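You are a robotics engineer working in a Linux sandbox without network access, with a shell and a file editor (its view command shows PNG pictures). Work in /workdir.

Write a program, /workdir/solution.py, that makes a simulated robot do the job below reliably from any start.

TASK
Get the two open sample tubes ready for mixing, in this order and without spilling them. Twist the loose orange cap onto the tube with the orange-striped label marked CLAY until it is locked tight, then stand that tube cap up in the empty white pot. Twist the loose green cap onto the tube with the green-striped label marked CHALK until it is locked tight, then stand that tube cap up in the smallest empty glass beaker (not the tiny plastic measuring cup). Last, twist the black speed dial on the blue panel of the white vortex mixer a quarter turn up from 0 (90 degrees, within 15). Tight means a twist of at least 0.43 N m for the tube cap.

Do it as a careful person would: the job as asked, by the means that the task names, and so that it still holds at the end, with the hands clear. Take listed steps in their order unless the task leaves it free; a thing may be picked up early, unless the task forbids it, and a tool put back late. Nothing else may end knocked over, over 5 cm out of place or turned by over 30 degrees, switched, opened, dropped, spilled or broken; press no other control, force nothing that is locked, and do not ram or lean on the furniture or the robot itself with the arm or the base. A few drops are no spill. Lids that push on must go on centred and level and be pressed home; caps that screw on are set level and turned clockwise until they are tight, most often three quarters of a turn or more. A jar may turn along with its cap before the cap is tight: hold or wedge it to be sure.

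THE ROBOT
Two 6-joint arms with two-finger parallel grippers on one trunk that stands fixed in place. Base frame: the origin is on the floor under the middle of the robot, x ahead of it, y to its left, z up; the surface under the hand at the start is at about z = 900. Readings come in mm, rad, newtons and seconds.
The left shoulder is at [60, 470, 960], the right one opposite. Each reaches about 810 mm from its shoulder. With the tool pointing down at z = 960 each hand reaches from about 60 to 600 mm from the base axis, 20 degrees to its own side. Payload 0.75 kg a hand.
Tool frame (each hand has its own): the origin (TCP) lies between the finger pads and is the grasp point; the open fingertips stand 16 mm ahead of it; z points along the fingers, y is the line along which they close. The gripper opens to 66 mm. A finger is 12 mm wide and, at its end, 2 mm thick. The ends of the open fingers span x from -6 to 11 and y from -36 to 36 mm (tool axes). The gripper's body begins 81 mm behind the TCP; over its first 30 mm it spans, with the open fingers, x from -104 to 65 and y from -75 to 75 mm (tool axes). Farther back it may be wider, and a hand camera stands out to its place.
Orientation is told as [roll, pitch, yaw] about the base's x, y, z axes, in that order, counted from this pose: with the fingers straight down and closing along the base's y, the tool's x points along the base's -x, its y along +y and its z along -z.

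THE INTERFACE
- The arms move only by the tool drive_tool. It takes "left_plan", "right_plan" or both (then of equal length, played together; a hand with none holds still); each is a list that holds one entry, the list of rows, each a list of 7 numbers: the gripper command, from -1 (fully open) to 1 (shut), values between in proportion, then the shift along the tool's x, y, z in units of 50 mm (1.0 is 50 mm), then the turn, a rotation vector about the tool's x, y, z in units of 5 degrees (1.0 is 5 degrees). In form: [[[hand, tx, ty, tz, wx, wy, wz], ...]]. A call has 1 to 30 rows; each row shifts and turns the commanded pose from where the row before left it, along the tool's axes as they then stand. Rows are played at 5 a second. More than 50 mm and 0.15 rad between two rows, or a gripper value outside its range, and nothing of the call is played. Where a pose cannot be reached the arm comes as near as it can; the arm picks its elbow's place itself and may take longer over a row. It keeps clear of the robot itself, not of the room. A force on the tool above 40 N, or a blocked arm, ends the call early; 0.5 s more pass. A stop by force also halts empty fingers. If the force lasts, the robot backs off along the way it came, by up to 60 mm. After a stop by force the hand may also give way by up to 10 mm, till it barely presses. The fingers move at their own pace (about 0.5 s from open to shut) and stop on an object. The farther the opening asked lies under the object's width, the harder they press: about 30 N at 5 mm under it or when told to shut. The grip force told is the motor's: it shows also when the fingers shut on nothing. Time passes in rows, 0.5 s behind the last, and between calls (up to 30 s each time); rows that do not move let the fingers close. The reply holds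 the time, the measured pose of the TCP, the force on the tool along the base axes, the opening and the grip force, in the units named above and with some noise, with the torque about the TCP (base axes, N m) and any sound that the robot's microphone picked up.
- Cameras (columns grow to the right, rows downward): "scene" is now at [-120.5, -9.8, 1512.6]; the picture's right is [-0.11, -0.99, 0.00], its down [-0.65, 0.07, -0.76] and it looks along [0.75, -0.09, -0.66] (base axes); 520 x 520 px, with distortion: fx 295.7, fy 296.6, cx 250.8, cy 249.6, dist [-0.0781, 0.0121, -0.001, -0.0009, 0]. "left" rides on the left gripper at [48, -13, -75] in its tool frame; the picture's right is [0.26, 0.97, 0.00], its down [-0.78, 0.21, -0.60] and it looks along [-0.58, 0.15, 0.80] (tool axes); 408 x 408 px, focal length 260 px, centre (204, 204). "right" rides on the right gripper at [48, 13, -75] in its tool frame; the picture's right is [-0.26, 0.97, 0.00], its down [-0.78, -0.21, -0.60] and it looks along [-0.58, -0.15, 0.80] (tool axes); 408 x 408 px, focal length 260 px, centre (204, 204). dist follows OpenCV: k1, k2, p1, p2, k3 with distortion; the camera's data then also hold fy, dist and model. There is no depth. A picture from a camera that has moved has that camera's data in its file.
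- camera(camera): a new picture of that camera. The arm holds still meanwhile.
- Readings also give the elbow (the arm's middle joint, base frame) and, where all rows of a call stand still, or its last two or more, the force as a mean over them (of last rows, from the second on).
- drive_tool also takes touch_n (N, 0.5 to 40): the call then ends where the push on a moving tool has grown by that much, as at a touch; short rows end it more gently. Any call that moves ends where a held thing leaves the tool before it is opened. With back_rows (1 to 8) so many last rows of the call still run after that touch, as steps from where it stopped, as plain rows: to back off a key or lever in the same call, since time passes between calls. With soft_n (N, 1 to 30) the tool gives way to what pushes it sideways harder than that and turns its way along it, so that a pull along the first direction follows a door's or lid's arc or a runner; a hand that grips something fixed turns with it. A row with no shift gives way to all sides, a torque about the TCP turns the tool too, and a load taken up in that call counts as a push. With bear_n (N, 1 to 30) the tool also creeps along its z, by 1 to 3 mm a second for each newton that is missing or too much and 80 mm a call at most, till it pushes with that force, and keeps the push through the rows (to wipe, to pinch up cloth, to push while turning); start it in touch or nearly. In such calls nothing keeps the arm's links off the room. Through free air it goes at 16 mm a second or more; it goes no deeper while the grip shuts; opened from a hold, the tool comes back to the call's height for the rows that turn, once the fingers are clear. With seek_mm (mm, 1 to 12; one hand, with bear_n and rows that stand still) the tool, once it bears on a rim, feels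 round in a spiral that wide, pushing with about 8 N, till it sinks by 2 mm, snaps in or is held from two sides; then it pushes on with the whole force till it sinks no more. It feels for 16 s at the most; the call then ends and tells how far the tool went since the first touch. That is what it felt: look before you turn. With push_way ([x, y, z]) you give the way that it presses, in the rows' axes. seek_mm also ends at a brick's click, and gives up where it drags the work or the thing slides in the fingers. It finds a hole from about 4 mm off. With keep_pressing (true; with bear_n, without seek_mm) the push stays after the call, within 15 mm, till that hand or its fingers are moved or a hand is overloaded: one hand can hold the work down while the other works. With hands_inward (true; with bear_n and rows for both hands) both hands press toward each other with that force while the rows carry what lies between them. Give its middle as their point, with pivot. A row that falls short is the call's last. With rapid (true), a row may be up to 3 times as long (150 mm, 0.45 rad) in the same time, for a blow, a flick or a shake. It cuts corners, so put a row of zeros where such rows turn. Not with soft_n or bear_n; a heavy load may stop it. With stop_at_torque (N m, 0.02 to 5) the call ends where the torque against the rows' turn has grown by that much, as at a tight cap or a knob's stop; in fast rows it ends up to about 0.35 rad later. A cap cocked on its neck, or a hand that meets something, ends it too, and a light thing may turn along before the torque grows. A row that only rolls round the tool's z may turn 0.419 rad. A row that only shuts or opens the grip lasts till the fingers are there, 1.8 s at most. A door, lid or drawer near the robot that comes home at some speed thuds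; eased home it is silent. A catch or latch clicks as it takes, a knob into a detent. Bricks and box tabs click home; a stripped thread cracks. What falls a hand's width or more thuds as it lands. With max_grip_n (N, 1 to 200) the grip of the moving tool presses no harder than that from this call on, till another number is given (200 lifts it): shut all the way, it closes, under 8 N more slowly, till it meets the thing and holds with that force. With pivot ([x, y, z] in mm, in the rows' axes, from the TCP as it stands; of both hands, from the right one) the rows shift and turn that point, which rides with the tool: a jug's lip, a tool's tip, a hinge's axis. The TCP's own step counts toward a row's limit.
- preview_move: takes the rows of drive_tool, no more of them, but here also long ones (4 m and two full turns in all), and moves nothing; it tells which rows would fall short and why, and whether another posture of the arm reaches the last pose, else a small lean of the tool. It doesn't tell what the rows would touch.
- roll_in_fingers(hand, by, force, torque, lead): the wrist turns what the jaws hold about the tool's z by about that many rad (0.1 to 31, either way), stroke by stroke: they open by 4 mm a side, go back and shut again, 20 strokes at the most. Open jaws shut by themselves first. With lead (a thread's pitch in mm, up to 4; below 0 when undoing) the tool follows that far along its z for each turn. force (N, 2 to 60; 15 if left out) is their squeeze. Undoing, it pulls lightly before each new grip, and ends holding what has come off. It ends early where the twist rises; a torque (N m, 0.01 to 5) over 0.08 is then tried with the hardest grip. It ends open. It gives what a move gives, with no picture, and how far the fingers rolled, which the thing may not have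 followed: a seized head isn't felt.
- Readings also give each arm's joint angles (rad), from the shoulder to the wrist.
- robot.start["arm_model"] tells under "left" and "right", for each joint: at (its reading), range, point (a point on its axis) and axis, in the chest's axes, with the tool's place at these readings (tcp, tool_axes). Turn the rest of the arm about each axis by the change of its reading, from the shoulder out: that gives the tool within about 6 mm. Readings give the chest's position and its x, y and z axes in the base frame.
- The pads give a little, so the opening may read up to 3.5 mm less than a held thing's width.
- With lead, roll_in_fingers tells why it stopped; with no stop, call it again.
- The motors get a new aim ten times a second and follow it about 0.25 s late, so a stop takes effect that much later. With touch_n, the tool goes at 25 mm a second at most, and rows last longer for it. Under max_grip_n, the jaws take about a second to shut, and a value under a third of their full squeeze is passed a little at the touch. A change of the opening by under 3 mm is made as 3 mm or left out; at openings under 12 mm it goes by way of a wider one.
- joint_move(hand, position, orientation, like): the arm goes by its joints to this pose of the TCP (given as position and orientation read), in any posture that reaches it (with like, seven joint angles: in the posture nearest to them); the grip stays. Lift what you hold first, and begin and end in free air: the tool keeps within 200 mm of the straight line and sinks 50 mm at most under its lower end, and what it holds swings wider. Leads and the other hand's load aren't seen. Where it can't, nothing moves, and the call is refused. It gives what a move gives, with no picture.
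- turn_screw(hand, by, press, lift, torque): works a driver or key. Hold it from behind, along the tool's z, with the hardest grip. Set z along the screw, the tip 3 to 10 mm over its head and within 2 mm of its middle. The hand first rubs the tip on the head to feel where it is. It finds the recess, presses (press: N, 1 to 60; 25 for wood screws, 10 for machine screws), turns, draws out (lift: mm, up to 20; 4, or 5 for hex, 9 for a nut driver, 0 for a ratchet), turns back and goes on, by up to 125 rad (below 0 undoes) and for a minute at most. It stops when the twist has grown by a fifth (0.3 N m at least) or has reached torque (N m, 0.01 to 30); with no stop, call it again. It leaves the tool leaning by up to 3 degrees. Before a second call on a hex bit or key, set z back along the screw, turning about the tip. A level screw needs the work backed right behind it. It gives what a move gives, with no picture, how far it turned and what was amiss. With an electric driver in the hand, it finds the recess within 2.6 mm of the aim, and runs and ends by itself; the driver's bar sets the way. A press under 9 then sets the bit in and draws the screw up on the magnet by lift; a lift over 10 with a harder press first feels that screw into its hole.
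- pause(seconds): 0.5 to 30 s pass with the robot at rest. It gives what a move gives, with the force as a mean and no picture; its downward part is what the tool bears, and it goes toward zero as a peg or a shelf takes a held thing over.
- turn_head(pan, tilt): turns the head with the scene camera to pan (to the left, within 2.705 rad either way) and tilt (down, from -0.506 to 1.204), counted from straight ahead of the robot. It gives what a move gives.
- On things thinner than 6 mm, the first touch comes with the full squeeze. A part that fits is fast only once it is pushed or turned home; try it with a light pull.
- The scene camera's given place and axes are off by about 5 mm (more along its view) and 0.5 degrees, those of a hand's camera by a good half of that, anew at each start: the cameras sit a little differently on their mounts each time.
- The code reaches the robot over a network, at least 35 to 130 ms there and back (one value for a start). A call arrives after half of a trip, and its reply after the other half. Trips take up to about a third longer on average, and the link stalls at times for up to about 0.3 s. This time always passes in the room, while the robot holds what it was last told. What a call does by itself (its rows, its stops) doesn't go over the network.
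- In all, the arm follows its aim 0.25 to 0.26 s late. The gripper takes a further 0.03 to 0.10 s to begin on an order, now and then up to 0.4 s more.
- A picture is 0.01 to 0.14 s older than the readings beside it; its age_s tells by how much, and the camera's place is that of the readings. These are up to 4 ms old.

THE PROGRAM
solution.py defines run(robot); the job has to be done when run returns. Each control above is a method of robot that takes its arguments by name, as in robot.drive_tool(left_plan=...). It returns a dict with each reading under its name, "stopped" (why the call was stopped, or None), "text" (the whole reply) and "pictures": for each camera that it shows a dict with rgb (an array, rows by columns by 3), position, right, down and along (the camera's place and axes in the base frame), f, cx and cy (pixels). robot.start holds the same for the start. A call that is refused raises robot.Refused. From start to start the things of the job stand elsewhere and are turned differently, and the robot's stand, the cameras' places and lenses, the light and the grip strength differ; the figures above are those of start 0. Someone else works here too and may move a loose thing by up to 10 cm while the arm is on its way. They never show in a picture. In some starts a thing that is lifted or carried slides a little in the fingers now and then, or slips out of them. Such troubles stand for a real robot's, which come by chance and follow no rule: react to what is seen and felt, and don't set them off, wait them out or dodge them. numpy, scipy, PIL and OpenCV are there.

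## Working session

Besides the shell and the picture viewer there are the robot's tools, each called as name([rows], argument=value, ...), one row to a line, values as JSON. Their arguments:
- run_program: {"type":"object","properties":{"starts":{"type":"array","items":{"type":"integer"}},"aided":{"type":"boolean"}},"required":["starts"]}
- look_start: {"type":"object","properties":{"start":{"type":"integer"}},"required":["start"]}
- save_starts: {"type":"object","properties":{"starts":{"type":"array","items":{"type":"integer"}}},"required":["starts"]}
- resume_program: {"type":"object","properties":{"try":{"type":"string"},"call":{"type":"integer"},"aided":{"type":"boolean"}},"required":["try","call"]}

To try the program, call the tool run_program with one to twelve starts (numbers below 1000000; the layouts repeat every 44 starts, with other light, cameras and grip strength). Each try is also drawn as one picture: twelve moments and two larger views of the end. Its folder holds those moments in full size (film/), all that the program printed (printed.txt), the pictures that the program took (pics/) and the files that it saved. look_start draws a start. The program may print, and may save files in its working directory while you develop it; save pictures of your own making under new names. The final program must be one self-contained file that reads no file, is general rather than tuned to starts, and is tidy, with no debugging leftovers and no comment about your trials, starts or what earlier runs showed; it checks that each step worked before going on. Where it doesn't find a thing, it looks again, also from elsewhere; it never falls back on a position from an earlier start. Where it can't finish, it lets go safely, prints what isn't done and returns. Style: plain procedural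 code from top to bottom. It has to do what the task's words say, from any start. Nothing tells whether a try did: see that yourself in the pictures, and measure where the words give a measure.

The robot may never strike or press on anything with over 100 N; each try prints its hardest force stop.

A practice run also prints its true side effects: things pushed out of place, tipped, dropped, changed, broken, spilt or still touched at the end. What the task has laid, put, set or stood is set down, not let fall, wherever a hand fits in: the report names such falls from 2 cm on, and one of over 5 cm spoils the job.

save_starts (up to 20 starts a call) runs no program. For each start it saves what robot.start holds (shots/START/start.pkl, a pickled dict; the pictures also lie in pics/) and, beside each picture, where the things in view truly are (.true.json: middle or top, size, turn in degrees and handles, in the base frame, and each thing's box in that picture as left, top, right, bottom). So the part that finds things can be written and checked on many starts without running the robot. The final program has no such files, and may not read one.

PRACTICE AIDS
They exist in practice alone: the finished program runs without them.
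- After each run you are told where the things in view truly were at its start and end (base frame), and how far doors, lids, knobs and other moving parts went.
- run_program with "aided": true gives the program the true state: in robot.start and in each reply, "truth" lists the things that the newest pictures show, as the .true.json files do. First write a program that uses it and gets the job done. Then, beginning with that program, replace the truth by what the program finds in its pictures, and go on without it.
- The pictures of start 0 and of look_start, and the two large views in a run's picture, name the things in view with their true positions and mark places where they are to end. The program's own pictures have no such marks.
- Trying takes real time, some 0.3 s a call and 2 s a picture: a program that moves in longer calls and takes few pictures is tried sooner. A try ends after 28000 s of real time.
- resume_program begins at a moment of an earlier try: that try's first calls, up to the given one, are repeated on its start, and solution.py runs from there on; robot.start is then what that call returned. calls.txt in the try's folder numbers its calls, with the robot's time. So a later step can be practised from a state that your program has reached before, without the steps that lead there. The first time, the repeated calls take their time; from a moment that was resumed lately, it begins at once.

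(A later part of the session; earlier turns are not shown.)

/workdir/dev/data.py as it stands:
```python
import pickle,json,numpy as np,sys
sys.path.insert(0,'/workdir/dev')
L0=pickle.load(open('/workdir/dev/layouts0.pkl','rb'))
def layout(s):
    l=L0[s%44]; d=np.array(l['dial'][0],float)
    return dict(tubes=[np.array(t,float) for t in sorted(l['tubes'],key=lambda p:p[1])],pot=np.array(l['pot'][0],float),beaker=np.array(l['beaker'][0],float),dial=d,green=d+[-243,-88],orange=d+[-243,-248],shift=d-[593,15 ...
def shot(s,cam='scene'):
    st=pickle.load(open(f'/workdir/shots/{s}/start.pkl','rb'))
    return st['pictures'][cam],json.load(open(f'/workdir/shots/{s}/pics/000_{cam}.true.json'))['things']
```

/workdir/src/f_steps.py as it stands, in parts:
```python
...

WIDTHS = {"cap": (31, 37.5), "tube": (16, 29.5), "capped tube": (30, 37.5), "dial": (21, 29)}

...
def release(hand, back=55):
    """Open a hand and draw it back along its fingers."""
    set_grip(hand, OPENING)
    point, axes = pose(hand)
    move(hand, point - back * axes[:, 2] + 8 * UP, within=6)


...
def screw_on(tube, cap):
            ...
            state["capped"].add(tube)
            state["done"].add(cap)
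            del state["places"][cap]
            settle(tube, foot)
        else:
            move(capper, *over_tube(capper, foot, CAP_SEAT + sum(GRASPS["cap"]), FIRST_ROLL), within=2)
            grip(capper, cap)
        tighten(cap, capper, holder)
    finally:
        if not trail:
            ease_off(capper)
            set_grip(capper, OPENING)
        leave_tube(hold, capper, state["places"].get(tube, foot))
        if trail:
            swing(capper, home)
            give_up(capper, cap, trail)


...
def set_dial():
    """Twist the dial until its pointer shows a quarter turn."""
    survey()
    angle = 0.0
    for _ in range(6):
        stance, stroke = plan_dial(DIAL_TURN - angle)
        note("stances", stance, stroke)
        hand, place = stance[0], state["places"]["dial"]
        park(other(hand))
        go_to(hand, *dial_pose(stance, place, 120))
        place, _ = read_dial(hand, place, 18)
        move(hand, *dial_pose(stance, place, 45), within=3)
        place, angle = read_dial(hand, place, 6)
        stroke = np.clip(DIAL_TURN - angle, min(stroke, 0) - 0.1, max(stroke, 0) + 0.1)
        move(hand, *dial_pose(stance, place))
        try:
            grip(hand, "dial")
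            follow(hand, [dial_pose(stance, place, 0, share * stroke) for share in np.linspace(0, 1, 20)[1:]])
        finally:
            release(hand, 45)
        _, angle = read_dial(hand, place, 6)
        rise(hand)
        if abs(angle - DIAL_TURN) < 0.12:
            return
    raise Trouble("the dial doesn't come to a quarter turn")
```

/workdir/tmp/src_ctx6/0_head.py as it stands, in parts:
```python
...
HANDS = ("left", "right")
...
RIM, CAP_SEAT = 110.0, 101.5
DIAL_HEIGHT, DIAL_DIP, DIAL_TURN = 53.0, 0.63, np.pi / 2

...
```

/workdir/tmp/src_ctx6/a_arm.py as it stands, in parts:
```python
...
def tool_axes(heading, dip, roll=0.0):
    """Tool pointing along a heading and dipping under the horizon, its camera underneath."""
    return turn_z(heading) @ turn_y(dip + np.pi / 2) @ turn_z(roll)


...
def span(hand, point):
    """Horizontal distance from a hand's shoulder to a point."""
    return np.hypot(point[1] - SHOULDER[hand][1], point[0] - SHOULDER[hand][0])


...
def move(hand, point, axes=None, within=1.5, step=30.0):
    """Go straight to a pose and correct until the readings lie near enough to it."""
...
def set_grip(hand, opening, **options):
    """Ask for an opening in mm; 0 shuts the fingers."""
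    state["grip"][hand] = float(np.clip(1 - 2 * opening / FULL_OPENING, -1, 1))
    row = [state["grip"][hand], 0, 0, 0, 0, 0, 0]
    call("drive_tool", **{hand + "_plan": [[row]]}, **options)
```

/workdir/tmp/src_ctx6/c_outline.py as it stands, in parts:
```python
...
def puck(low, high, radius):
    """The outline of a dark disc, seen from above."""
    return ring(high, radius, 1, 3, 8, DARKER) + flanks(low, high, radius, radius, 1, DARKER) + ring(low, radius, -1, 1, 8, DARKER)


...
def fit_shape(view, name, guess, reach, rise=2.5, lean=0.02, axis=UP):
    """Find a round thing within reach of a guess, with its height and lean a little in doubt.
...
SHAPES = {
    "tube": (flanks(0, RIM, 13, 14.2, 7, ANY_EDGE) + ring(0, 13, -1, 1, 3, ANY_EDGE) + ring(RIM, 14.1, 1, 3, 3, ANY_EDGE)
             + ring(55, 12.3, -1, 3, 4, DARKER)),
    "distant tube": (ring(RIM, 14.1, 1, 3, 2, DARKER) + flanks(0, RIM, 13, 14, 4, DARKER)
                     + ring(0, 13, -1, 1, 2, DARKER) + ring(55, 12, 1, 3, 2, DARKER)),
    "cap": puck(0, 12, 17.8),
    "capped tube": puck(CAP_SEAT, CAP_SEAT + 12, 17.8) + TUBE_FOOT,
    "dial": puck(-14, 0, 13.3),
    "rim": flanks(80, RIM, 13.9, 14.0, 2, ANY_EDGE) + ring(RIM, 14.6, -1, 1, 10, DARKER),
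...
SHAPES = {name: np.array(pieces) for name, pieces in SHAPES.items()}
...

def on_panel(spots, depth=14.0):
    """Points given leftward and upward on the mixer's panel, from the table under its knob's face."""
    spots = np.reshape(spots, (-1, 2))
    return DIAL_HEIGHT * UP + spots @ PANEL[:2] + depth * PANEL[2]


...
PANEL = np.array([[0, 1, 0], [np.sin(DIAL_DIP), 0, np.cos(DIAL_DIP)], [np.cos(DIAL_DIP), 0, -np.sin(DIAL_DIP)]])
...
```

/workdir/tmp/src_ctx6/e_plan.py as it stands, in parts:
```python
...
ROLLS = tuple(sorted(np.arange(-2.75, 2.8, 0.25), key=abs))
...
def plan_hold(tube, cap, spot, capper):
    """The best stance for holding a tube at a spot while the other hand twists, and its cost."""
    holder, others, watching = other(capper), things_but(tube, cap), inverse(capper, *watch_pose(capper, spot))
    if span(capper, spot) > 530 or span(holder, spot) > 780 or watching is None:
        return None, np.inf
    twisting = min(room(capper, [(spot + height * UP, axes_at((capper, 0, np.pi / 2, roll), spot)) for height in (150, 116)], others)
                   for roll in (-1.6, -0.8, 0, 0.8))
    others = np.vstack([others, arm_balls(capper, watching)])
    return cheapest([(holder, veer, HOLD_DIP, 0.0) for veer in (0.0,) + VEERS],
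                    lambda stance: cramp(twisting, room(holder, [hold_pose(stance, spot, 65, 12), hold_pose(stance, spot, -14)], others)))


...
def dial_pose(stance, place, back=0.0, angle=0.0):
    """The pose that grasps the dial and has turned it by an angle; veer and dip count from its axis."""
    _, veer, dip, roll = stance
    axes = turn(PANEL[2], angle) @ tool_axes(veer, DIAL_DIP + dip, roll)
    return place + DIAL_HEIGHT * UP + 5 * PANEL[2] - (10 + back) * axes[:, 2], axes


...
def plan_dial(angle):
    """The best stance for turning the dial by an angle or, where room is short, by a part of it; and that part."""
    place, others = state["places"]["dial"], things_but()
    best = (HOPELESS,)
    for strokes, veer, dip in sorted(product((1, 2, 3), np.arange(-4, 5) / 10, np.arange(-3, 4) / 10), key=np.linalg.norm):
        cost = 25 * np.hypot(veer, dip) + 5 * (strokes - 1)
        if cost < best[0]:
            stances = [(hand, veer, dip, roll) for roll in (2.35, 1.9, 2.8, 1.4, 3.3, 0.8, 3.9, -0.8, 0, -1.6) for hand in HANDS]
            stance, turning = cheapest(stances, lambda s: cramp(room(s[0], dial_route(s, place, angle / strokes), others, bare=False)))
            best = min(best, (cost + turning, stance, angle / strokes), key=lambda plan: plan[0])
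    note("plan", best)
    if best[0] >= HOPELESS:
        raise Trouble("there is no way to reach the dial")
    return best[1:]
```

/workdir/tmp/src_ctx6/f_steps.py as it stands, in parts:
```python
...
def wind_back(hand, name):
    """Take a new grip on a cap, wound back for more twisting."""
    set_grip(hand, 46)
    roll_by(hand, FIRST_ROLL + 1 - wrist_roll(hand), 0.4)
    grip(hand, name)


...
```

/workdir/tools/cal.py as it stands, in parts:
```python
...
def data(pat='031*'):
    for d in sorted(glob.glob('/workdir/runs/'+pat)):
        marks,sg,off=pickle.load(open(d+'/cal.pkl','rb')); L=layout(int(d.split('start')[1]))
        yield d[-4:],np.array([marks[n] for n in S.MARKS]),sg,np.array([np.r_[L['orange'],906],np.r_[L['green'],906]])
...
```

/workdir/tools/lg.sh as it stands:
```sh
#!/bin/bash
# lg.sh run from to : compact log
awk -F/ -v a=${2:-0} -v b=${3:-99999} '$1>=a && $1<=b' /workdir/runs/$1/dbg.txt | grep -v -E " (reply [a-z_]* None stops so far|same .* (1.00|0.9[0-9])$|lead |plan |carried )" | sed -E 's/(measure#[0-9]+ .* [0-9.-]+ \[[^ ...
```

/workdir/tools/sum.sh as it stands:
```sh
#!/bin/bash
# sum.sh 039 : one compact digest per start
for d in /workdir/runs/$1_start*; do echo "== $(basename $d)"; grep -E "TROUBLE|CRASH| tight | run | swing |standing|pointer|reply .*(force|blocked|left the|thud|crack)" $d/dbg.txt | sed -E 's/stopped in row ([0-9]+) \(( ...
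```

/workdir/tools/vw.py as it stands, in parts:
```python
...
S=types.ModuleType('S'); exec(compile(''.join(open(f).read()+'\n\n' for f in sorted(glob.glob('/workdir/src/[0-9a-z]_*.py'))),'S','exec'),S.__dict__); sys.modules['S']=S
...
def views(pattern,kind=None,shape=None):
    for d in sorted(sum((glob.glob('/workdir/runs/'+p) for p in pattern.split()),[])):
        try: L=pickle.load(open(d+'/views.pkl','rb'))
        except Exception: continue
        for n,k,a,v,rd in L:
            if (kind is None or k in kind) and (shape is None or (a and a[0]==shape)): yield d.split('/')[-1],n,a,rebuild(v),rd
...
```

```bash
cd /workdir; tools/sum.sh 039
```

```text
== 039_start2205
120/271 run T27 1.87 -0.40 -9.33 34.30
126/280 tight T15 2.13 -0.08 34.30 20.50 [431.6,-145.1,1017.5] [3.5,2.1,4.5]
170/342 standing 0.90
222/431 run T27 1.99 -0.33 -8.83 34.20
228/436 reply drive_tool stopped in row 18 (left hand): the force on the tool passed its limit at 40 N (the re
228/442 tight stopped in row 18 (left hand): the force on t 2.34 -0.27 34.30 21.40 [430.3,125.4,1018.2] [3.2,-
246/459 reply drive_tool stopped in row 16 (left hand): the force on the tool passed its limit at 40 N (the re
246/463 tight stopped in row 16 (left hand): the force on t 0.34 -0.17 34.20 20.70 [431.1,121.6,1021.5] [-3.2,
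253/473 tight T15 0.62 -0.10 34.20 20.50 [432.6,117.1,1020.6] [3.6,-2.4,4.3]
297/535 standing 0.94
305/551 pointer 3.00
307/554 pointer 3.00
313/563 pointer 90.00
slides 1 steers 6
== 039_start2232
102/231 TROUBLE screw_on the right arm can't reach [ 331.  -27. 1075.]
142/292 run T27 1.89 -0.39 -8.71 34.30
148/297 reply drive_tool stopped in row 15 (right hand): the force on the tool passed its limit at 40 N (the r
148/301 tight stopped in row 15 (right hand): the force on  2.18 -0.05 34.60 21.10 [322.9,-28.8,1019.8] [2.2,0
155/311 tight T16 2.50 -0.06 34.60 20.50 [323.9,-24.8,1019.5] [-0.6,-0.2,1.2]
197/372 standing 0.86
257/465 run T28 2.00 -0.38 -10.77 34.30
263/476 tight T18 2.36 -0.16 34.30 21.40 [415.6,152.6,1019.6] [6.5,-5.6,6.9]
306/540 standing 0.81
314/556 pointer 2.00
316/558 pointer 3.00
326/571 pointer 90.00
slides 6 steers 6
== 039_start2235
117/257 run T27 1.92 -0.43 -9.08 34.40
123/265 tight T12 2.07 -0.18 34.50 20.90 [318.3,-101.1,1018.4] [-2.7,-2.7,0.2]
167/331 standing 0.88
232/430 run T27 1.84 -0.31 -8.70 34.40
238/442 tight T23 2.38 0.16 34.60 20.20 [446.3,-146.7,1017.] [3.1,2.4,3.8]
279/505 standing 0.87
287/521 pointer 3.00
289/523 pointer 3.00
295/533 pointer 90.00
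slides 7 steers 9
== 039_start2237
186/316 TROUBLE screw_on the orange cap won't go over the tube's mouth
220/371 run T27 1.93 -0.42 -9.45 34.30
226/380 tight T13 2.15 0.09 34.30 20.70 [367.3,-224.4,1019.2] [-1.6,-1.1,1.9]
286/475 standing 0.76
360/596 run T28 2.02 -0.39 -8.41 34.30
366/608 tight T20 2.50 -0.03 34.30 20.10 [437.1,-147.1,1018.7] [0.7,-0.3,1.8]
410/672 standing 0.93
418/688 TROUBLE set_dial the dial isn't where it was
431/716 TROUBLE set_dial the dial isn't where it was
444/746 TROUBLE set_dial the dial isn't where it was
457/774 TROUBLE set_dial the dial isn't where it was
470/803 TROUBLE set_dial the dial isn't where it was
slides 29 steers 18
== 039_start2241
122/259 run T27 1.90 -0.37 -9.14 34.40
129/268 tight T13 2.09 -0.13 34.50 20.90 [382.4,-101.7,1017.3] [-0.4,-1.1,0.3]
175/336 standing 0.84
219/408 swing right out of reach [0.9,-0.3,1.9,0.3,-0.,-0.4] [1.1,-0.2,2.1,-0.1,-0.6,0.]
220/409 swing right out of reach [0.9,-0.3,1.9,0.4,-0.,-0.4] [1.1,-0.2,2.1,-0.1,-0.6,0.]
243/448 run T26 1.95 -0.33 -10.71 34.60
250/454 reply drive_tool stopped in row 15 (left hand): the force on the tool passed its limit at 40 N (the re
250/460 tight stopped in row 15 (left hand): the force on t 2.23 0.08 34.60 21.40 [307.8,51.6,1018.1] [-5.2,9.
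256/465 reply drive_tool stopped in row 18 (left hand): the force on the tool passed its limit at 40 N (the re
256/470 tight stopped in row 18 (left hand): the force on t 2.64 -0.23 34.60 20.80 [309.6,45.1,1016.5] [-4.4,7
271/485 reply drive_tool stopped in row 14 (left hand): the force on the tool passed its limit at 40 N (the re
271/489 tight stopped in row 14 (left hand): the force on t 0.27 -0.20 34.30 20.10 [305.8,45.1,1019.1] [-6.2,8
278/495 reply drive_tool stopped in row 11 (left hand): the force on the tool passed its limit at 40 N (the re
278/498 tight stopped in row 11 (left hand): the force on t 0.41 -0.01 34.40 20.40 [308.3,42.5,1018.9] [-6.7,1
285/513 tight  1.28 0.49 36.10 19.20 [312.3,28.9,1012.2] [-0.6,-4.5,38.8]
296/531 TROUBLE screw_on the green cap doesn't get tight
304/543 swing right out of reach [0.9,-0.3,1.9,0.,-0.,-0.] [1.1,-0.2,2.1,-0.1,-0.7,0.]
323/573 tight T12 -2.58 0.07 34.30 21.10 [311.8,53.6,1019.2] [-6.1,9.4,-0.4]
372/654 standing 0.85
380/670 TROUBLE set_dial the dial isn't where it was
393/700 TROUBLE set_dial the dial isn't where it was
406/729 TROUBLE set_dial the dial isn't where it was
419/759 TROUBLE set_dial the dial isn't where it was
432/788 TROUBLE set_dial the dial isn't where it was
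slides 4 steers 6
== 039_start2254
137/268 run T26 1.71 -0.49 -8.72 34.60
144/276 tight T9 1.75 0.07 34.70 21.00 [378.4,-227.1,1019.1] [-0.2,-1.1,2.]
185/340 standing 0.73
282/483 run T27 1.94 -0.44 -9.04 34.40
288/488 reply drive_tool stopped in row 23 (left hand): the force on the tool passed its limit at 40 N (the re
288/495 tight stopped in row 23 (left hand): the force on t 2.49 -0.10 34.40 20.40 [406.8,96.,1017.4] [0.7,-1.
303/513 tight T9 0.08 -0.00 34.60 20.60 [405.6,96.4,1019.5] [-3.3,2.5,-0.3]
347/572 standing 0.91
355/587 pointer 2.00
357/589 pointer 3.00
363/599 pointer 90.00
slides 14 steers 12
== 039_start2275
121/247 run T26 1.72 -0.31 -8.20 34.60
127/258 tight T18 2.10 -0.11 34.60 20.60 [461.9,-174.6,1018.1] [3.4,4.1,5.3]
170/319 standing 0.77
229/411 run T28 2.14 -0.42 -9.68 34.60
235/420 tight T14 2.36 -0.20 34.60 21.00 [424.,168.1,1015.3] [4.8,-2.7,6.6]
278/484 standing 0.91
281/490 swing right out of reach [0.7,-0.1,1.7,0.7,-0.,1.9] [0.3,-0.4,1.5,0.,1.9,-0.]
287/502 pointer 2.00
290/505 pointer 2.00
297/515 pointer 94.00
slides 6 steers 6
== 039_start2283
124/263 run T28 2.07 -0.34 -8.77 34.20
130/270 tight T9 2.11 0.09 34.20 20.40 [378.5,-150.6,1018.] [5.1,5.8,6.8]
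174/333 standing 0.87
238/425 run T26 1.77 -0.34 -10.43 34.20
244/430 reply drive_tool stopped in row 28 (right hand): the force on the tool passed its limit at 40 N (the r
244/439 tight stopped in row 28 (right hand): the force on  2.56 -0.12 33.90 19.90 [453.2,-170.8,1011.9] [3.1,
262/459 tight T13 0.20 -0.14 33.90 20.20 [454.8,-170.2,1009.7] [2.9,3.,4.3]
308/522 standing 0.89
316/542 pointer 4.00
318/544 pointer 4.00
322/550 TROUBLE set_dial the left hand didn't get hold of the dial
330/568 pointer 11.00
332/570 pointer 11.00
336/575 TROUBLE set_dial the left hand didn't get hold of the dial
344/594 TROUBLE set_dial the dial isn't where it was
357/630 pointer 0.00
360/633 pointer 0.00
365/639 TROUBLE set_dial the right hand didn't get hold of the dial
373/661 pointer 1.00
376/664 pointer 0.00
381/670 TROUBLE set_dial the right hand didn't get hold of the dial
slides 9 steers 6
```

```bash
cd /workdir; W=130 tools/lg.sh 039_start2237 410 432; W=130 tools/lg.sh 039_start2241 372 381;  W=130 tools/lg.sh 039_start2283 308 384; grep -h "measure.* dial" runs/039*/dbg.txt runs/036*/dbg.txt | awk '{print $4}' | tr '\n' ' '
```

```text
410/672 standing 0.93
413/681 STEP set_dial ()
415/681 survey#118 pot[746.,-198.] dial[639.,110.] CLAY [745.,-199.] CHALK[612.,-76.] beake[613.,-75.]
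415/681 stances (left 0.00 0.00 2.35) 1.57
418/688 measure#119 dial  0.18 [621.7,106.9,955.1] [-0.807,-0.006,0.591]
418/688 TROUBLE set_dial the dial isn't where it was
421/695 STEP set_dial ()
427/704 confirm dial 0.91 [639.,115.,900.] -0.11
428/710 survey#120 pot[746.,-198.] CLAY [745.,-199.] CHALK[612.,-76.] beake[613.,-75.] dial[639.,115.]
428/710 stances (left 0.00 0.00 2.35) 1.57
431/716 measure#121 dial  0.41 [627.2,115.6,963.6] [-0.81,-0.018,0.586]
431/716 TROUBLE set_dial the dial isn't where it was
372/654 standing 0.85
375/664 STEP set_dial ()
377/664 survey#85 pot[561.,10.] dial[583.,212.] CLAY [559.,12.] CHALK[664.,-71.] beake[662.,-70.]
377/664 stances (left 0.00 0.00 2.35) 1.57
380/670 measure#86 dial  0.21 [578.9,216.2,952.6] [-0.81,0.012,0.586]
380/670 TROUBLE set_dial the dial isn't where it was
308/522 standing 0.89
311/531 STEP set_dial ()
313/531 survey#83 pot[631.,-295.] dial[651.,10.] CLAY [630.,-295.] CHALK[720.,-153.] beake[719.,-154.]
313/531 stances (left -0.20 -0.30 2.35) 0.79
316/542 measure#84 dial  0.52 [636.2,16.2,961.6] [-0.815,-0.005,0.58]
316/542 pointer 4.00
318/544 measure#85 dial  0.83 [635.7,16.9,962.9] [-0.81,-0.004,0.587]
318/544 pointer 4.00
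320/548 grip dial left 0.00
322/550 TROUBLE set_dial the left hand didn't get hold of the dial
325/558 STEP set_dial ()
327/558 survey#86 pot[631.,-295.] dial[651.,10.] CLAY [630.,-295.] CHALK[720.,-153.] beake[719.,-154.]
327/558 stances (left -0.20 -0.30 2.35) 0.79
330/568 measure#87 dial  0.56 [641.7,6.5,961.9] [-0.811,-0.002,0.585]
330/568 pointer 11.00
332/570 measure#88 dial  0.79 [642.1,6.5,962.9] [-0.805,0.001,0.593]
332/570 pointer 11.00
334/573 grip dial left 0.00
336/575 TROUBLE set_dial the left hand didn't get hold of the dial
339/583 STEP set_dial ()
341/583 survey#89 pot[631.,-295.] dial[651.,10.] CLAY [630.,-295.] CHALK[720.,-153.] beake[719.,-154.]
341/583 stances (left -0.20 -0.30 2.35) 0.79
344/594 measure#90 dial  0.22 [638.,-4.4,953.1] [-0.805,0.,0.593]
344/594 TROUBLE set_dial the dial isn't where it was
347/603 STEP set_dial ()
353/612 confirm dial 0.84 [655.,-10.,900.] -0.08
354/618 survey#91 pot[631.,-295.] CLAY [630.,-295.] CHALK[720.,-153.] beake[719.,-154.] dial[655.,-10.]
354/618 stances (right 0.40 -0.20 3.90) 0.52
357/630 measure#92 dial  0.53 [653.6,-12.9,961.1] [-0.811,-0.002,0.585]
357/630 pointer 0.00
360/633 measure#93 dial  0.72 [651.9,-15.1,962.4] [-0.81,-0.012,0.587]
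360/633 pointer 0.00
363/637 grip dial right 29.40
365/639 TROUBLE set_dial the right hand didn't get hold of the dial
368/648 STEP set_dial ()
370/648 survey#94 pot[631.,-295.] CLAY [630.,-295.] CHALK[720.,-153.] beake[719.,-154.] dial[655.,-10.]
370/648 stances (right 0.40 -0.20 3.90) 0.52
373/661 measure#95 dial  0.53 [654.1,-12.,960.5] [-0.812,-0.,0.583]
373/661 pointer 1.00
376/664 measure#96 dial  0.64 [652.,-15.1,962.4] [-0.81,-0.009,0.586]
376/664 pointer 0.00
379/668 grip dial right 29.40
381/670 TROUBLE set_dial the right hand didn't get hold of the dial
0.51 0.72 0.78 0.55 0.73 0.77 0.55 0.77 0.81 0.18 0.41 0.34 0.39 0.40 0.21 0.40 0.42 0.44 0.41 0.49 0.78 0.72 0.57 0.68 0.76 0.52 0.83 0.56 0.79 0.22 0.53 0.72 0.53 0.64 0.47 0.71 0.79 
```

```bash
cd /workdir; python3 - <<'EOF'
import pickle,numpy as np,cv2,sys
sys.path.insert(0,'tools')
ims=[]
for r,ns in (('039_start2237',(119,121)),('039_start2241',(86,)),('039_start2283',(84,85,93)),('039_start2205',(None,))):
    V=pickle.load(open(f'runs/{r}/views.pkl','rb'))
    if ns==(None,): ns=[v[0] for v in V if v[1]=='measure' and v[2][0]=='dial'][:2]
    for n in ns:
        v=[x for x in V if x[0]==n][0]
        im=cv2.imread(f'runs/{r}/dbg/{n}.png'); d=v[3]
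        l=(v[2][2]-d['place'])@d['axes']; c=d['centre']+d['focal']*l[:2]/l[2]
        x,y=np.clip(c,75,333).astype(int)
        ims.append(cv2.resize(im[y-75:y+75,x-75:x+75],None,fx=2.1,fy=2.1,interpolation=cv2.INTER_CUBIC))
cv2.imwrite('tmp/m.png',np.vstack([np.hstack(ims[:4]),np.hstack(ims[4:8])]))
EOF
grep -h -E "measure.* dial|survey" runs/039_start22{05,32,35,54,75}/dbg.txt | grep -B1 -A2 "measure.* dial" | cut -c1-120
```

```text
302/544 survey#82 pot[616.,-156.] dial[603.,155.] CLAY [614.,-158.] CHALK[610.,55.] beake[607.,53.]
305/551 measure#83 dial  0.51 [593.5,156.3,960.9] [-0.809,-0.004,0.588] [603.,155.,953.]
307/554 measure#84 dial  0.72 [593.1,157.,962.2] [-0.809,0.002,0.587] [593.5,156.3,960.9]
313/563 measure#85 dial  0.78 [594.1,152.9,963.4] [-0.808,-0.006,0.59] [593.1,157.,962.2]
7/8 survey#3 orang[342.,-82.] green[342.,78.]
68/176 survey#40 orang[342.,-82.] green[342.,78.] pot[499.,-20.] dial[583.,168.] CLAY [333.,-24.] CHALK[474.,58.] beake[
--
311/549 survey#85 pot[503.,-18.] dial[583.,168.] CLAY [502.,-18.] CHALK[658.,-55.] beake[658.,-55.]
314/556 measure#86 dial  0.55 [573.7,169.6,960.3] [-0.809,-0.003,0.588] [583.,167.5,953.]
316/558 measure#87 dial  0.73 [574.5,170.1,961.6] [-0.806,-0.009,0.592] [573.7,169.6,960.3]
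326/571 measure#88 dial  0.77 [574.4,167.,961.6] [-0.809,-0.014,0.588] [574.5,170.1,961.6]
7/6 survey#3 orang[352.,-188.] green[351.,-28.]
68/176 survey#40 orang[352.,-188.] green[351.,-28.] pot[631.,-247.] dial[591.,62.] CLAY [506.,-165.] CHALK[450.,-104.] b
--
284/514 survey#88 pot[634.,-246.] dial[591.,62.] CLAY [634.,-247.] CHALK[661.,-154.] beake[660.,-154.]
287/521 measure#89 dial  0.55 [584.5,63.3,959.5] [-0.808,-0.003,0.59] [591.,62.5,953.]
289/523 measure#90 dial  0.77 [584.5,64.5,960.1] [-0.807,-0.005,0.591] [584.5,63.3,959.5]
295/533 measure#91 dial  0.81 [584.9,61.4,960.4] [-0.808,-0.001,0.589] [584.5,64.5,960.1]
7/7 survey#3 orang[409.,-138.] green[410.,23.]
69/172 survey#40 orang[409.,-138.] green[410.,23.] pot[712.,-127.] dial[655.,108.] CLAY [531.,-287.] CHALK[436.,78.] bea
--
352/581 survey#97 pot[714.,-126.] dial[655.,108.] CLAY [714.,-128.] CHALK[621.,-25.] beake[620.,-25.]
355/587 measure#98 dial  0.49 [641.8,112.3,959.6] [-0.811,-0.01,0.585] [655.,107.5,953.]
357/589 measure#99 dial  0.78 [641.6,113.3,959.7] [-0.809,0.006,0.587] [641.8,112.3,959.6]
363/599 measure#100 dial  0.72 [643.4,110.6,961.] [-0.808,0.001,0.589] [641.6,113.3,959.7]
7/8 survey#3 orang[394.,-133.] green[395.,25.]
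68/165 survey#39 orang[394.,-133.] green[395.,25.] pot[687.,-139.] dial[639.,118.] CLAY [422.,-63.] CHALK[417.,171.] bea
--
284/495 survey#81 pot[690.,-137.] dial[639.,118.] CLAY [687.,-139.] CHALK[562.,-83.] beake[563.,-85.]
287/502 measure#82 dial  0.57 [627.7,116.3,958.4] [-0.81,-0.004,0.587] [639.,117.5,953.]
290/505 measure#83 dial  0.68 [627.7,116.8,959.6] [-0.807,-0.006,0.591] [627.7,116.3,958.4]
297/515 measure#84 dial  0.76 [627.8,114.4,960.3] [-0.809,-0.005,0.588] [627.7,116.8,959.6]
```

View /workdir/tmp/m.png

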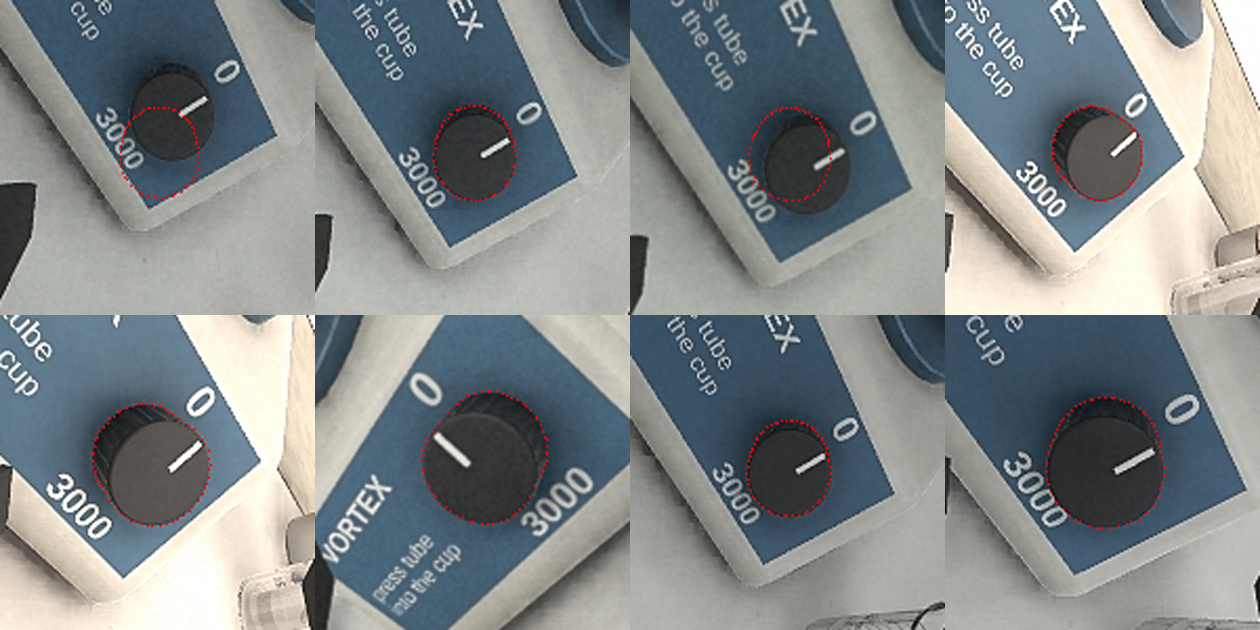

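```bash
cd /workdir; cat tools/vw.py; grep -h "grip dial" runs/03[369]*/dbg.txt; python3 - <<'EOF'
import json,glob
for f in glob.glob('/workdir/shots/0/pics/*scene*.true.json')[:1]:
    j=json.load(open(f)); th=j['things'] if isinstance(j,dict) else j
    for t in th:
        if 'vortex' in t['name']: print(t)
EOF
```

```text
import sys,pickle,glob,cv2,numpy as np,time
sys.path.insert(0,'/workdir'); sys.path.insert(0,'/workdir/dev')
import importlib.util,subprocess,types
S=types.ModuleType('S'); exec(compile(''.join(open(f).read()+'\n\n' for f in sorted(glob.glob('/workdir/src/[0-9a-z]_*.py'))),'S','exec'),S.__dict__); sys.modules['S']=S
np.set_printoptions(precision=1,suppress=True,linewidth=180)
def rebuild(v):
    v=dict(v); v['colours']=np.log(v['rgb'].astype(np.float32)+12); v['grey']=v['colours'].mean(2); v['open']=v['open'].astype(np.float32); return v
def views(pattern,kind=None,shape=None):
    for d in sorted(sum((glob.glob('/workdir/runs/'+p) for p in pattern.split()),[])):
        try: L=pickle.load(open(d+'/views.pkl','rb'))
        except Exception: continue
        for n,k,a,v,rd in L:
            if (kind is None or k in kind) and (shape is None or (a and a[0]==shape)): yield d.split('/')[-1],n,a,rebuild(v),rd
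def draw(v,shape=None,foot=None,tip=None,text='',axis=None):
    im=v['rgb'][...,::-1].copy()
    if shape is not None:
        f,ax=S.apparent(v,np.r_[foot,tip][None],S.UP if axis is None else axis)
        for p in S.outline(v,S.SHAPES[shape] if isinstance(shape,str) else shape,f,ax).reshape(-1,2):
            if 0<=p[0]<407 and 0<=p[1]<407: im[int(round(p[1])),int(round(p[0]))]=(255,0,255)
    cv2.putText(im,text,(3,12),0,.45,(0,0,255),1); return im
def grid(ims,cols,out='/workdir/tmp/a.png',scale=1):
    ims=[cv2.resize(i,None,fx=scale,fy=scale,interpolation=cv2.INTER_CUBIC if scale>1 else cv2.INTER_AREA) for i in ims]
    while len(ims)%cols: ims.append(ims[0]*0)
    cv2.imwrite(out,np.vstack([np.hstack(ims[i:i+cols]) for i in range(0,len(ims),cols)]))
393/657 grip dial left 27.60
320/580 grip dial left 25.60
309/556 grip dial left 27.40
322/564 grip dial left 27.40
291/527 grip dial left 27.50
359/592 grip dial left 27.60
293/509 grip dial left 27.30
320/548 grip dial left 0.00
334/573 grip dial left 0.00
363/637 grip dial right 29.40
379/668 grip dial right 29.40
{'name': 'vortex speed dial', 'centre': [593.0, 158.0, 953.0], 'handles': [[592.0, 158.0, 953.0]], 'moves': 'turns', 'axis': [0.81, 0.0, -0.59], 'pivot': [600.0, 158.0, 948.0], 'now': 0.0, 'shut_open': [0.0, 180.0], 'box': [166, 236, 176, 246]}
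```

```bash
cd /workdir; cat > tools/dialfit.py <<'EOF'
from vw import *
import data,re
S.note=lambda *a:None
rows=[]
V=[x for x in views('039_* 036_*2215',('measure',),'dial') if not ('2283' in x[0] and x[1]>85)]
def off(run):
    L=data.layout(int(run.split('start')[1])); l=[l for l in open(f'/workdir/runs/{run}/dbg.txt') if 'survey' in l][0]
    m=np.array(re.findall(r'\[([-\d.]+),([-\d.]+)\]',l),float)
    return np.r_[(m[0]-np.array(L['orange'])[:2]+m[1]-np.array(L['green'])[:2])/2,0], np.r_[np.array(L['dial'])[:2],953]
for r,dep in ((13.3,14),(14,17),(14.5,17),(14.5,14),(15,17)):
    S.SHAPES['dial']=np.array(S.puck(-dep,0,r)); out=[]
    for run,n,a,v,rd in V:
        o,t=off(run); g=t+o-8.6*S.PANEL[2]
        sc,f,ax=S.fit_shape(v,'dial',g,8,rise=6,axis=-S.PANEL[2])
        out.append(np.r_[np.linalg.norm(v['place']-g),sc*100,f-g])
    out=np.array(out); far=out[:,0]>170
    print(r,dep,'far',np.median(out[far],0),out[far].std(0),'near',np.median(out[~far],0),out[~far].std(0),'min',out[:,1].min())
EOF
cd tools; OMP_NUM_THREADS=1 OPENBLAS_NUM_THREADS=1 python3 dialfit.py
```

```text
13.3 14 far [196.   65.8  -6.    2.9   6.2] [3.6 3.1 0.9 1.3 1.7] near [140.9  76.2  -2.8   1.4   3.4] [5.2 3.8 1.3 2.4 1.4] min 58.63967784914477
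14 17 far [196.   67.2   0.7   1.    0.5] [3.6 3.4 0.7 1.1 1.6] near [140.9  75.    1.7   0.1  -2.7] [5.2 4.1 0.9 1.4 1.7] min 62.72017460515645
14.5 17 far [196.   65.2   4.8  -0.3  -3.5] [3.6 3.8 0.6 1.  1.6] near [140.9  74.    4.3   0.1  -5.9] [5.2 4.4 0.9 1.9 2. ] min 60.69545688799115
14.5 14 far [196.   66.7   4.   -0.1  -2.4] [3.6 3.7 0.6 1.  1.5] near [140.9  74.5   3.7   0.3  -4.8] [5.2 4.5 1.  1.6 1.8] min 60.7320149722161
15 17 far [196.   60.6   8.6  -1.6  -7. ] [3.6 4.2 0.6 1.  1.7] near [140.9  71.3   7.1  -1.1  -9.6] [5.2 4.8 1.  2.7 2.5] min 55.3582891092541
```

```bash
cd /workdir; python3 - <<'EOF'
import pickle,numpy as np
np.set_printoptions(precision=2,suppress=True,linewidth=200)
M=pickle.load(open('runs/039_start2283/moves.pkl','rb'))
for m in M:
    if 316<=m[0]<=322: print(m[0],m[1],m[2][0],'->',m[3][0],'got',m[4][0],'y.axis',m[4][1][:,1]@[.81,0,-.59],'z',m[4][1][:,2])
L=pickle.load(open('runs/039_start2283/log.pkl','rb'))
for i in range(317,322):
    r=L[i][2]
    if 'clock' in r: print(i+1,r['left_position'],r['left_ft_force'],r['left_finger_gap'])
    else: print(i+1,[ (t['name'],t['centre']) for t in r['truth'] if 'vortex' in t['name']])
EOF
```

```text
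317 left [536.92  35.87 992.95] -> [589.26  26.54 976.5 ] got [587.66  25.51 978.23] y.axis -0.3248005078572363 z [ 0.93 -0.18 -0.32]
319 left [587.66  25.51 978.23] -> [630.49  18.74 963.23] got [630.65  19.31 961.98] y.axis -0.33236362240910355 z [ 0.93 -0.2  -0.32]
322 left [631.76  19.02 960.9 ] -> [590.12  27.94 983.47] got [589.04  26.87 982.96] y.axis -0.33066677092585006 z [ 0.93 -0.19 -0.33]
318 [('vortex speed dial', [643.0, 8.0, 953.0]), ('vortex mixer', [708.0, 30.0, 941.0]), ('vortex cup', [723.0, 30.0, 994.0]), ('vortex mixer cord', [869.0, -8.0, 1054.0])]
319 [619.4, 5.7, 964.0] [-16.8, 17.5, 2.6] 58.2
320 [618.2, 3.4, 962.8] [-16.4, 13.3, 4.2] 0.0
321 [620.5, 5.4, 962.9] [-6.1, 5.8, 2.9] 57.7
322 [577.8, 13.4, 984.9] [17.4, -18.5, -4.6] 57.7
```

```bash
cd /workdir; python3 - <<'EOF'
p='src/e_plan.py'; s=open(p).read()
s=s.replace('''            stances = [(hand, veer, dip, roll) for roll in (2.35, 1.9, 2.8, 1.4, 3.3, 0.8, 3.9, -0.8, 0, -1.6) for hand in HANDS]
''','''            # Off the dial's axis, both fingertips have to stay equally far from the panel.
            stances = [(hand, veer, dip, 2.35 + roll) for roll in ROLLS for hand in HANDS
                       if abs(tool_axes(veer, DIAL_DIP + dip, 2.35 + roll)[:, 1] @ PANEL[2]) < 0.09]
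''')
s=s.replace("+ 5 * PANEL[2] - (10 + back)","+ 4 * PANEL[2] - (10 + back)")
s=s.replace('''    if span(capper, spot) > 530 or''','''    if span(capper, spot) > 505 or''')
open(p,'w').write(s)
p='src/0_head.py'; s=open(p).read()
s=s.replace("DIAL_TURN = 53.0","DIAL_TURN = 58.0"); open(p,'w').write(s)
p='src/c_outline.py'; s=open(p).read()
s=s.replace("puck(-14, 0, 13.3)","puck(-17, 0, 13.85)").replace("depth=14.0","depth=17.0"); open(p,'w').write(s)
p='src/f_steps.py'; s=open(p).read()
s=s.replace('''        move(hand, *dial_pose(stance, place))
''','''        set_grip(hand, 46)
        move(hand, *dial_pose(stance, place))
''').replace('"dial": (21, 29)','"dial": (23, 30)')
s=s.replace('''        finally:
            release(hand, 45)
        _, angle''','''        finally:
            release(hand, 45, 46)
        _, angle''')
open(p,'w').write(s)
EOF
cat tools/evalplan.py; cat dev/data.py | head -30
```

```text
import sys;sys.path.insert(0,'/workdir/tools')
from vw import *
import json
from data import layout
from multiprocessing import Pool
np.set_printoptions(precision=0); S.state['errors']={h:{k:0*v for k,v in S.DOUBTS.items()} for h in S.HANDS}
SC={}
for f in sorted(glob.glob('/workdir/runs/0[2-9]*/pics/007_scene.png')):
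    if int(f.split('/')[3][:3])>=24: SC[int(f.split('start')[1].split('/')[0])%44]=dict(json.load(open(f[:-3]+'json')),rgb=cv2.imread(f)[...,::-1])
def setup(s):
    l=layout(s); P=lambda q:np.r_[q,900.]
    # clutter from a pictured layout, shifted with the bench
    r=s if s in SC else 2; lr=layout(r); v=S.view_of(SC[r]); bare=S.bare_table(v)
    pl=lambda l:{'pot':P(l['pot']),'beaker':P(l['beaker']),'CLAY tube':P(l['tubes'][0]),'CHALK tube':P(l['tubes'][1]),'orange cap':P(l['orange']),'green cap':P(l['green']),'dial':P(l['dial'])}
    S.state.update(places=pl(lr),capped=set(),done=set()); S.state['edge']=S.GRID[np.argmax(S.sample(bare,S.project(v,S.GRID[:,100:220])).mean(1)>.5),0,0]
    d=np.r_[l['shift']-lr['shift'],0]; S.state['clutter']=S.cKDTree(S.map_clutter(v,bare)+d); S.state['edge']+=d[0]; S.state['places']=pl(l)
def one(s):
    setup(s); out=f'{s:2d}'; t=time.time(); PL=S.state['places']; costs=[]
    S.note=lambda k,b,*a:costs.append(b[0])
    for tube,cap,ves in S.JOBS:
        try:
            out+=' || '
            for it in range(4):
                errand,hold,fetch=S.plan_capping(tube,cap)
                if errand: n,st,spot=errand; out+=f'{n.split()[1][0].upper()}{np.linalg.norm(spot-PL[n]):.0f}({costs[-1]:.0f}) '; PL[n]=spot
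                else: out+=f'{hold[0][0]}{hold[1]} {PL[tube][0]:.0f},{PL[tube][1]:.0f}({costs[-1]:.0f}) '; break
            del PL[cap]; S.state['capped'].add(tube); here=PL[tube]; 
            try: er,a,lf,b=S.plan_delivery(tube,ves); out+=f'D{"!!" if er else ""} {a[0][0]} {b[2]} {lf}({costs[-1]:.0f})'
            finally: PL[tube]=PL[ves]+[0,0,7]
        except S.Trouble as e: out+=str(e)[9:22]
    try: out+=' || dial %s(%.0f)'%(' '.join(str(x)[:4] for x in (lambda a,b:(*a,b))(*S.plan_dial(np.pi/2))),costs[-1])
    except S.Trouble as e: out+=str(e)
    return out+' %.0fs'%(time.time()-t)
if __name__=='__main__': print('\n'.join(Pool(2).map(one,list(map(int,sys.argv[1:])) or range(44),1)))
import pickle,json,numpy as np,sys
sys.path.insert(0,'/workdir/dev')
L0=pickle.load(open('/workdir/dev/layouts0.pkl','rb'))
def layout(s):
    l=L0[s%44]; d=np.array(l['dial'][0],float)
    return dict(tubes=[np.array(t,float) for t in sorted(l['tubes'],key=lambda p:p[1])],pot=np.array(l['pot'][0],float),beaker=np.array(l['beaker'][0],float),dial=d,green=d+[-243,-88],orange=d+[-243,-248],shift=d-[593,158])
def shot(s,cam='scene'):
    st=pickle.load(open(f'/workdir/shots/{s}/start.pkl','rb'))
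    return st['pictures'][cam],json.load(open(f'/workdir/shots/{s}/pics/000_{cam}.true.json'))['things']
```

```bash
cd /workdir; python3 - <<'EOF'
p='src/f_steps.py'; s=open(p).read()
s=s.replace("        set_grip(hand, 46)\n        move(hand, *dial_pose","        move(hand, *dial_pose").replace("release(hand, 45, 46)","release(hand, 45)")
open(p,'w').write(s)
EOF
time OMP_NUM_THREADS=1 OPENBLAS_NUM_THREADS=1 python3 tools/evalplan.py
```

```text
 0 || T69(12) l0.3 440,-175(0) D r 0.62 106(0) || T155(14) r0.0 415,125(1) D l 0.34 87(12) || dial left 0.0 0.0 2.35 1.57(0) 2s
 1 || l0.0 402,-116(1) D r 0.7 106(0) || T86(12) r0.0 370,225(0) D l 0.55 135(2) || dial left 0.0 0.0 2.35 1.57(0) 2s
 2 || T223(16) l0.55 415,-150(1) D r 0.47 106(1) || T118(14) l0.0 390,-100(1) D r 0.7 87(0) || dial left 0.0 0.0 2.35 1.57(0) 5s
 3 || T25(11) l0.0 365,-225(0) D r 0.7 106(0) || T125(13) r0.0 415,125(1) D r 0.4 87(2) || dial left 0.0 0.0 2.35 1.57(0) 2s
 4 || l0.0 453,-184(0) D r 0.4 106(1) || T27(16) r0.0 465,175(1) D l 0.4 87(1) || dial left 0.0 0.0 2.35 1.57(0) 2s
 5 || T115(13) l0.0 405,-150(1) D r 0.7 106(0) || T67(12) r0.0 405,125(1) D l 0.62 87(1) || dial left 0.0 0.0 2.35 1.57(0) 9s
 6 || T24(11) l0.0 370,-225(0) D r 0.7 106(0) || T44(11) r0.0 420,200(0) D l 0.62 87(0) || dial left 0.0 0.0 2.35 1.57(0) 3s
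 7 || T4(16) l0.0 450,-150(6) D r 0.55 106(1) || T80(12) r0.0 425,200(1) D l 0.4 87(1) || dial left 0.0 0.0 2.35 1.57(0) 2s
 8 || T28(11) l0.0 455,-175(0) D r 0.7 106(0) || T54(11) r0.0 455,175(0) D l 0.7 87(0) || dial left 0.0 0.0 2.35 1.57(0) 3s
 9 || T49(11) l0.0 415,-200(0) D r 0.7 106(0) || r0.0 355,197(0) D l 0.22 87(2) || dial left 0.0 0.0 2.35 1.57(0) 3s
10 || T156(15) l0.0 380,-225(2) D r 0.28 106(2) || T52(26) C21(12) r0.0 380,100(2) D r 0.47 87(1) || dial left 0.0 0.0 2.35 1.57(0) 14s
11 || T131(14) l0.0 415,-150(1) D r 0.7 106(0) || T39(11) r0.0 440,150(0) D r 0.34 87(2) || dial left 0.0 0.0 2.35 1.57(0) 2s
12 || T167(14) l0.0 440,-150(0) D r 0.62 106(0) || r0.0 359,153(1) D l 0.7 87(0) || dial left 0.0 0.0 2.35 1.57(1) 3s
13 || l0.0 430,-158(0) D r 0.4 106(1) || T38(11) r0.0 400,200(1) D l 0.7 87(0) || dial left -0.1 0.0 1.35 0.78(10) 6s
14 || T228(16) l0.0 315,-100(0) D r 0.7 135(0) || T27(11) l0.0 440,-150(0) D r 0.34 87(2) || dial left 0.0 0.0 2.35 1.57(0) 3s
15 || T53(12) l0.0 435,-150(0) D r 0.62 106(0) || T115(13) r0.0 435,150(0) D r 0.22 135(14) || dial left 0.0 0.0 2.35 1.57(0) 4s
16 || T71(12) l0.0 365,-225(2) D r 0.55 106(1) || r0.0 373,170(0) D r 0.4 87(1) || dial left 0.0 0.0 2.35 1.57(0) 5s
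17 || l0.0 378,-227(1) D r 0.47 106(1) || T76(12) r0.0 440,150(0) D r 0.34 87(1) || dial left 0.0 0.0 2.35 1.57(0) 3s
18 || T124(14) l0.55 440,-150(0) D r 0.7 106(0) || C32(8) r0.0 411,125(0) D r 0.55 87(1) || dial left 0.0 0.0 2.35 1.57(0) 5s
19 || l0.0 414,-123(3) D r 0.7 106(0) || T43(11) r0.0 460,175(0) D!! r 0.34 87(20) || dial left 0.0 0.0 2.35 1.57(0) 3s
20 || T123(13) l0.0 440,-150(0) D r 0.7 106(0) || r0.0 378,219(0) D l 0.55 87(3) || dial left 0.0 0.0 2.35 1.57(0) 2s
21 || l0.0 376,-195(0) D r 0.7 106(0) || T142(14) r0.0 415,125(1) D l 0.55 87(1) || dial left 0.0 0.0 2.35 1.57(0) 3s
22 || T65(12) r0.0 440,150(0) D l 0.62 106(0) || T83(12) r0.0 465,175(0) D l 0.47 87(1) || dial left 0.0 0.0 2.35 1.57(0) 2s
23 || T88(12) r0.0 450,150(0) D l 0.4 106(1) || T165(14) r0.0 450,150(0) D l 0.28 87(2) || dial left 0.0 0.0 2.35 1.57(0) 2s
24 || T197(16) r0.0 390,100(0) D l 0.55 106(1) || T69(12) r0.0 440,175(0) D l 0.47 87(1) || dial left 0.0 0.0 2.35 1.57(0) 2s
25 || l0.0 381,-126(6) D r 0.62 106(0) || T125(14) r0.0 425,200(1) D l 0.34 87(2) || dial left 0.0 0.0 2.35 1.57(0) 1s
26 || T89(17) l0.0 415,-150(1) D r 0.62 106(0) || r0.0 339,199(0) D l 0.7 87(0) || dial left 0.0 -0.1 2.1 1.57(3) 3s
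27 || T127(13) l0.0 365,-225(1) D r 0.7 106(0) || T35(18) C11(7) r0.0 465,175(0) D l 0.47 87(1) || dial left -0.1 -0.1 1.35 1.57(8) 6s
28 || T160(14) l0.0 315,-100(0) D r 0.7 135(0) || T28(11) l0.0 440,-150(0) D!! r 0.47 87(21) || dial left 0.0 0.0 2.35 1.57(0) 5s
29 || l0.55 379,-135(5) D r 0.7 106(0) || T69(14) l0.0 385,-100(2) D r 0.4 135(2) || dial left 0.0 0.0 2.35 1.57(0) 3s
30 || l0.3 304,-185(6) D r 0.7 106(0) || T239(23) r0.0 465,175(0) D!! r 0.47 87(12) || dial left 0.0 0.0 2.35 1.57(0) 11s
31 || T164(41) l0.0 390,-225(4) D r 0.4 106(1) || C11(7) r0.0 425,164(0) D r 0.28 87(2) || dial left 0.0 0.0 2.35 1.57(0) 5s
32 || T155(27) l0.3 440,-150(1) D r 0.7 106(0) || T103(13) r0.0 415,125(1) D r 0.34 87(1) || dial left 0.0 0.0 2.35 1.57(0) 8s
33 || T38(11) l0.0 405,-200(0) D r 0.7 106(0) || r0.0 381,120(9) D l 0.28 87(10) || dial left 0.0 0.0 2.35 1.57(0) 10s
34 || l0.0 344,-165(3) D r 0.62 106(0) || T81(12) r0.0 415,125(1) D r 0.47 87(1) || dial left 0.0 0.0 2.35 1.57(0) 2s
35 || T195(28) l0.0 320,-100(0) D r 0.7 106(0) || T47(11) l0.0 445,-150(0) D r 0.55 87(1) || dial left 0.0 0.0 2.35 1.57(0) 3s
36 || T25(11) l0.0 370,-225(0) D r 0.7 106(0) || T59(12) r0.0 420,200(0) D l 0.62 87(0) || dial left 0.0 0.0 2.35 1.57(0) 2s
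37 || T116(13) l0.0 365,-225(1) D!! r 0.28 106(23) || T88(20) C46(8) l0.0 440,-150(0) D r 0.62 87(0) || dial left 0.0 0.0 2.35 1.57(0) 5s
38 || T179(15) l0.0 415,-125(0) D r 0.7 106(0) || T49(11) r0.0 440,150(0) D l 0.55 87(1) || dial left 0.0 0.0 2.35 1.57(0) 4s
39 || T99(53) l0.3 450,-175(20) D r 0.7 106(0) || T84(12) l0.0 450,-150(1) D r 0.4 87(1) || dial left -0.2 -0.3 0.60 0.78(14) 6s
40 || l0.8 362,-133(6) D r 0.7 106(0) || T44(21) l0.0 390,-100(1) D r 0.62 87(0) || dial left 0.0 0.0 2.35 1.57(0) 6s
41 || T107(19) l0.55 410,-125(1) D l 0.47 106(1) || T48(11) r0.0 310,50(1) D r 0.22 135(2) || dial left 0.0 0.0 2.35 1.57(0) 10s
42 || l0.0 367,-187(0) D r 0.62 106(0) || r0.0 405,175(1) D l 0.7 87(0) || dial left 0.0 0.0 2.35 1.57(0) 2s
43 || T106(22) C112(9) l0.0 380,-100(0) D l 0.55 106(1) || r0.0 420,176(0) D l 0.7 87(0) || dial left 0.0 0.0 2.35 1.57(0) 2s
real	1m43.215s
user	3m6.881s
sys	0m1.176s
```

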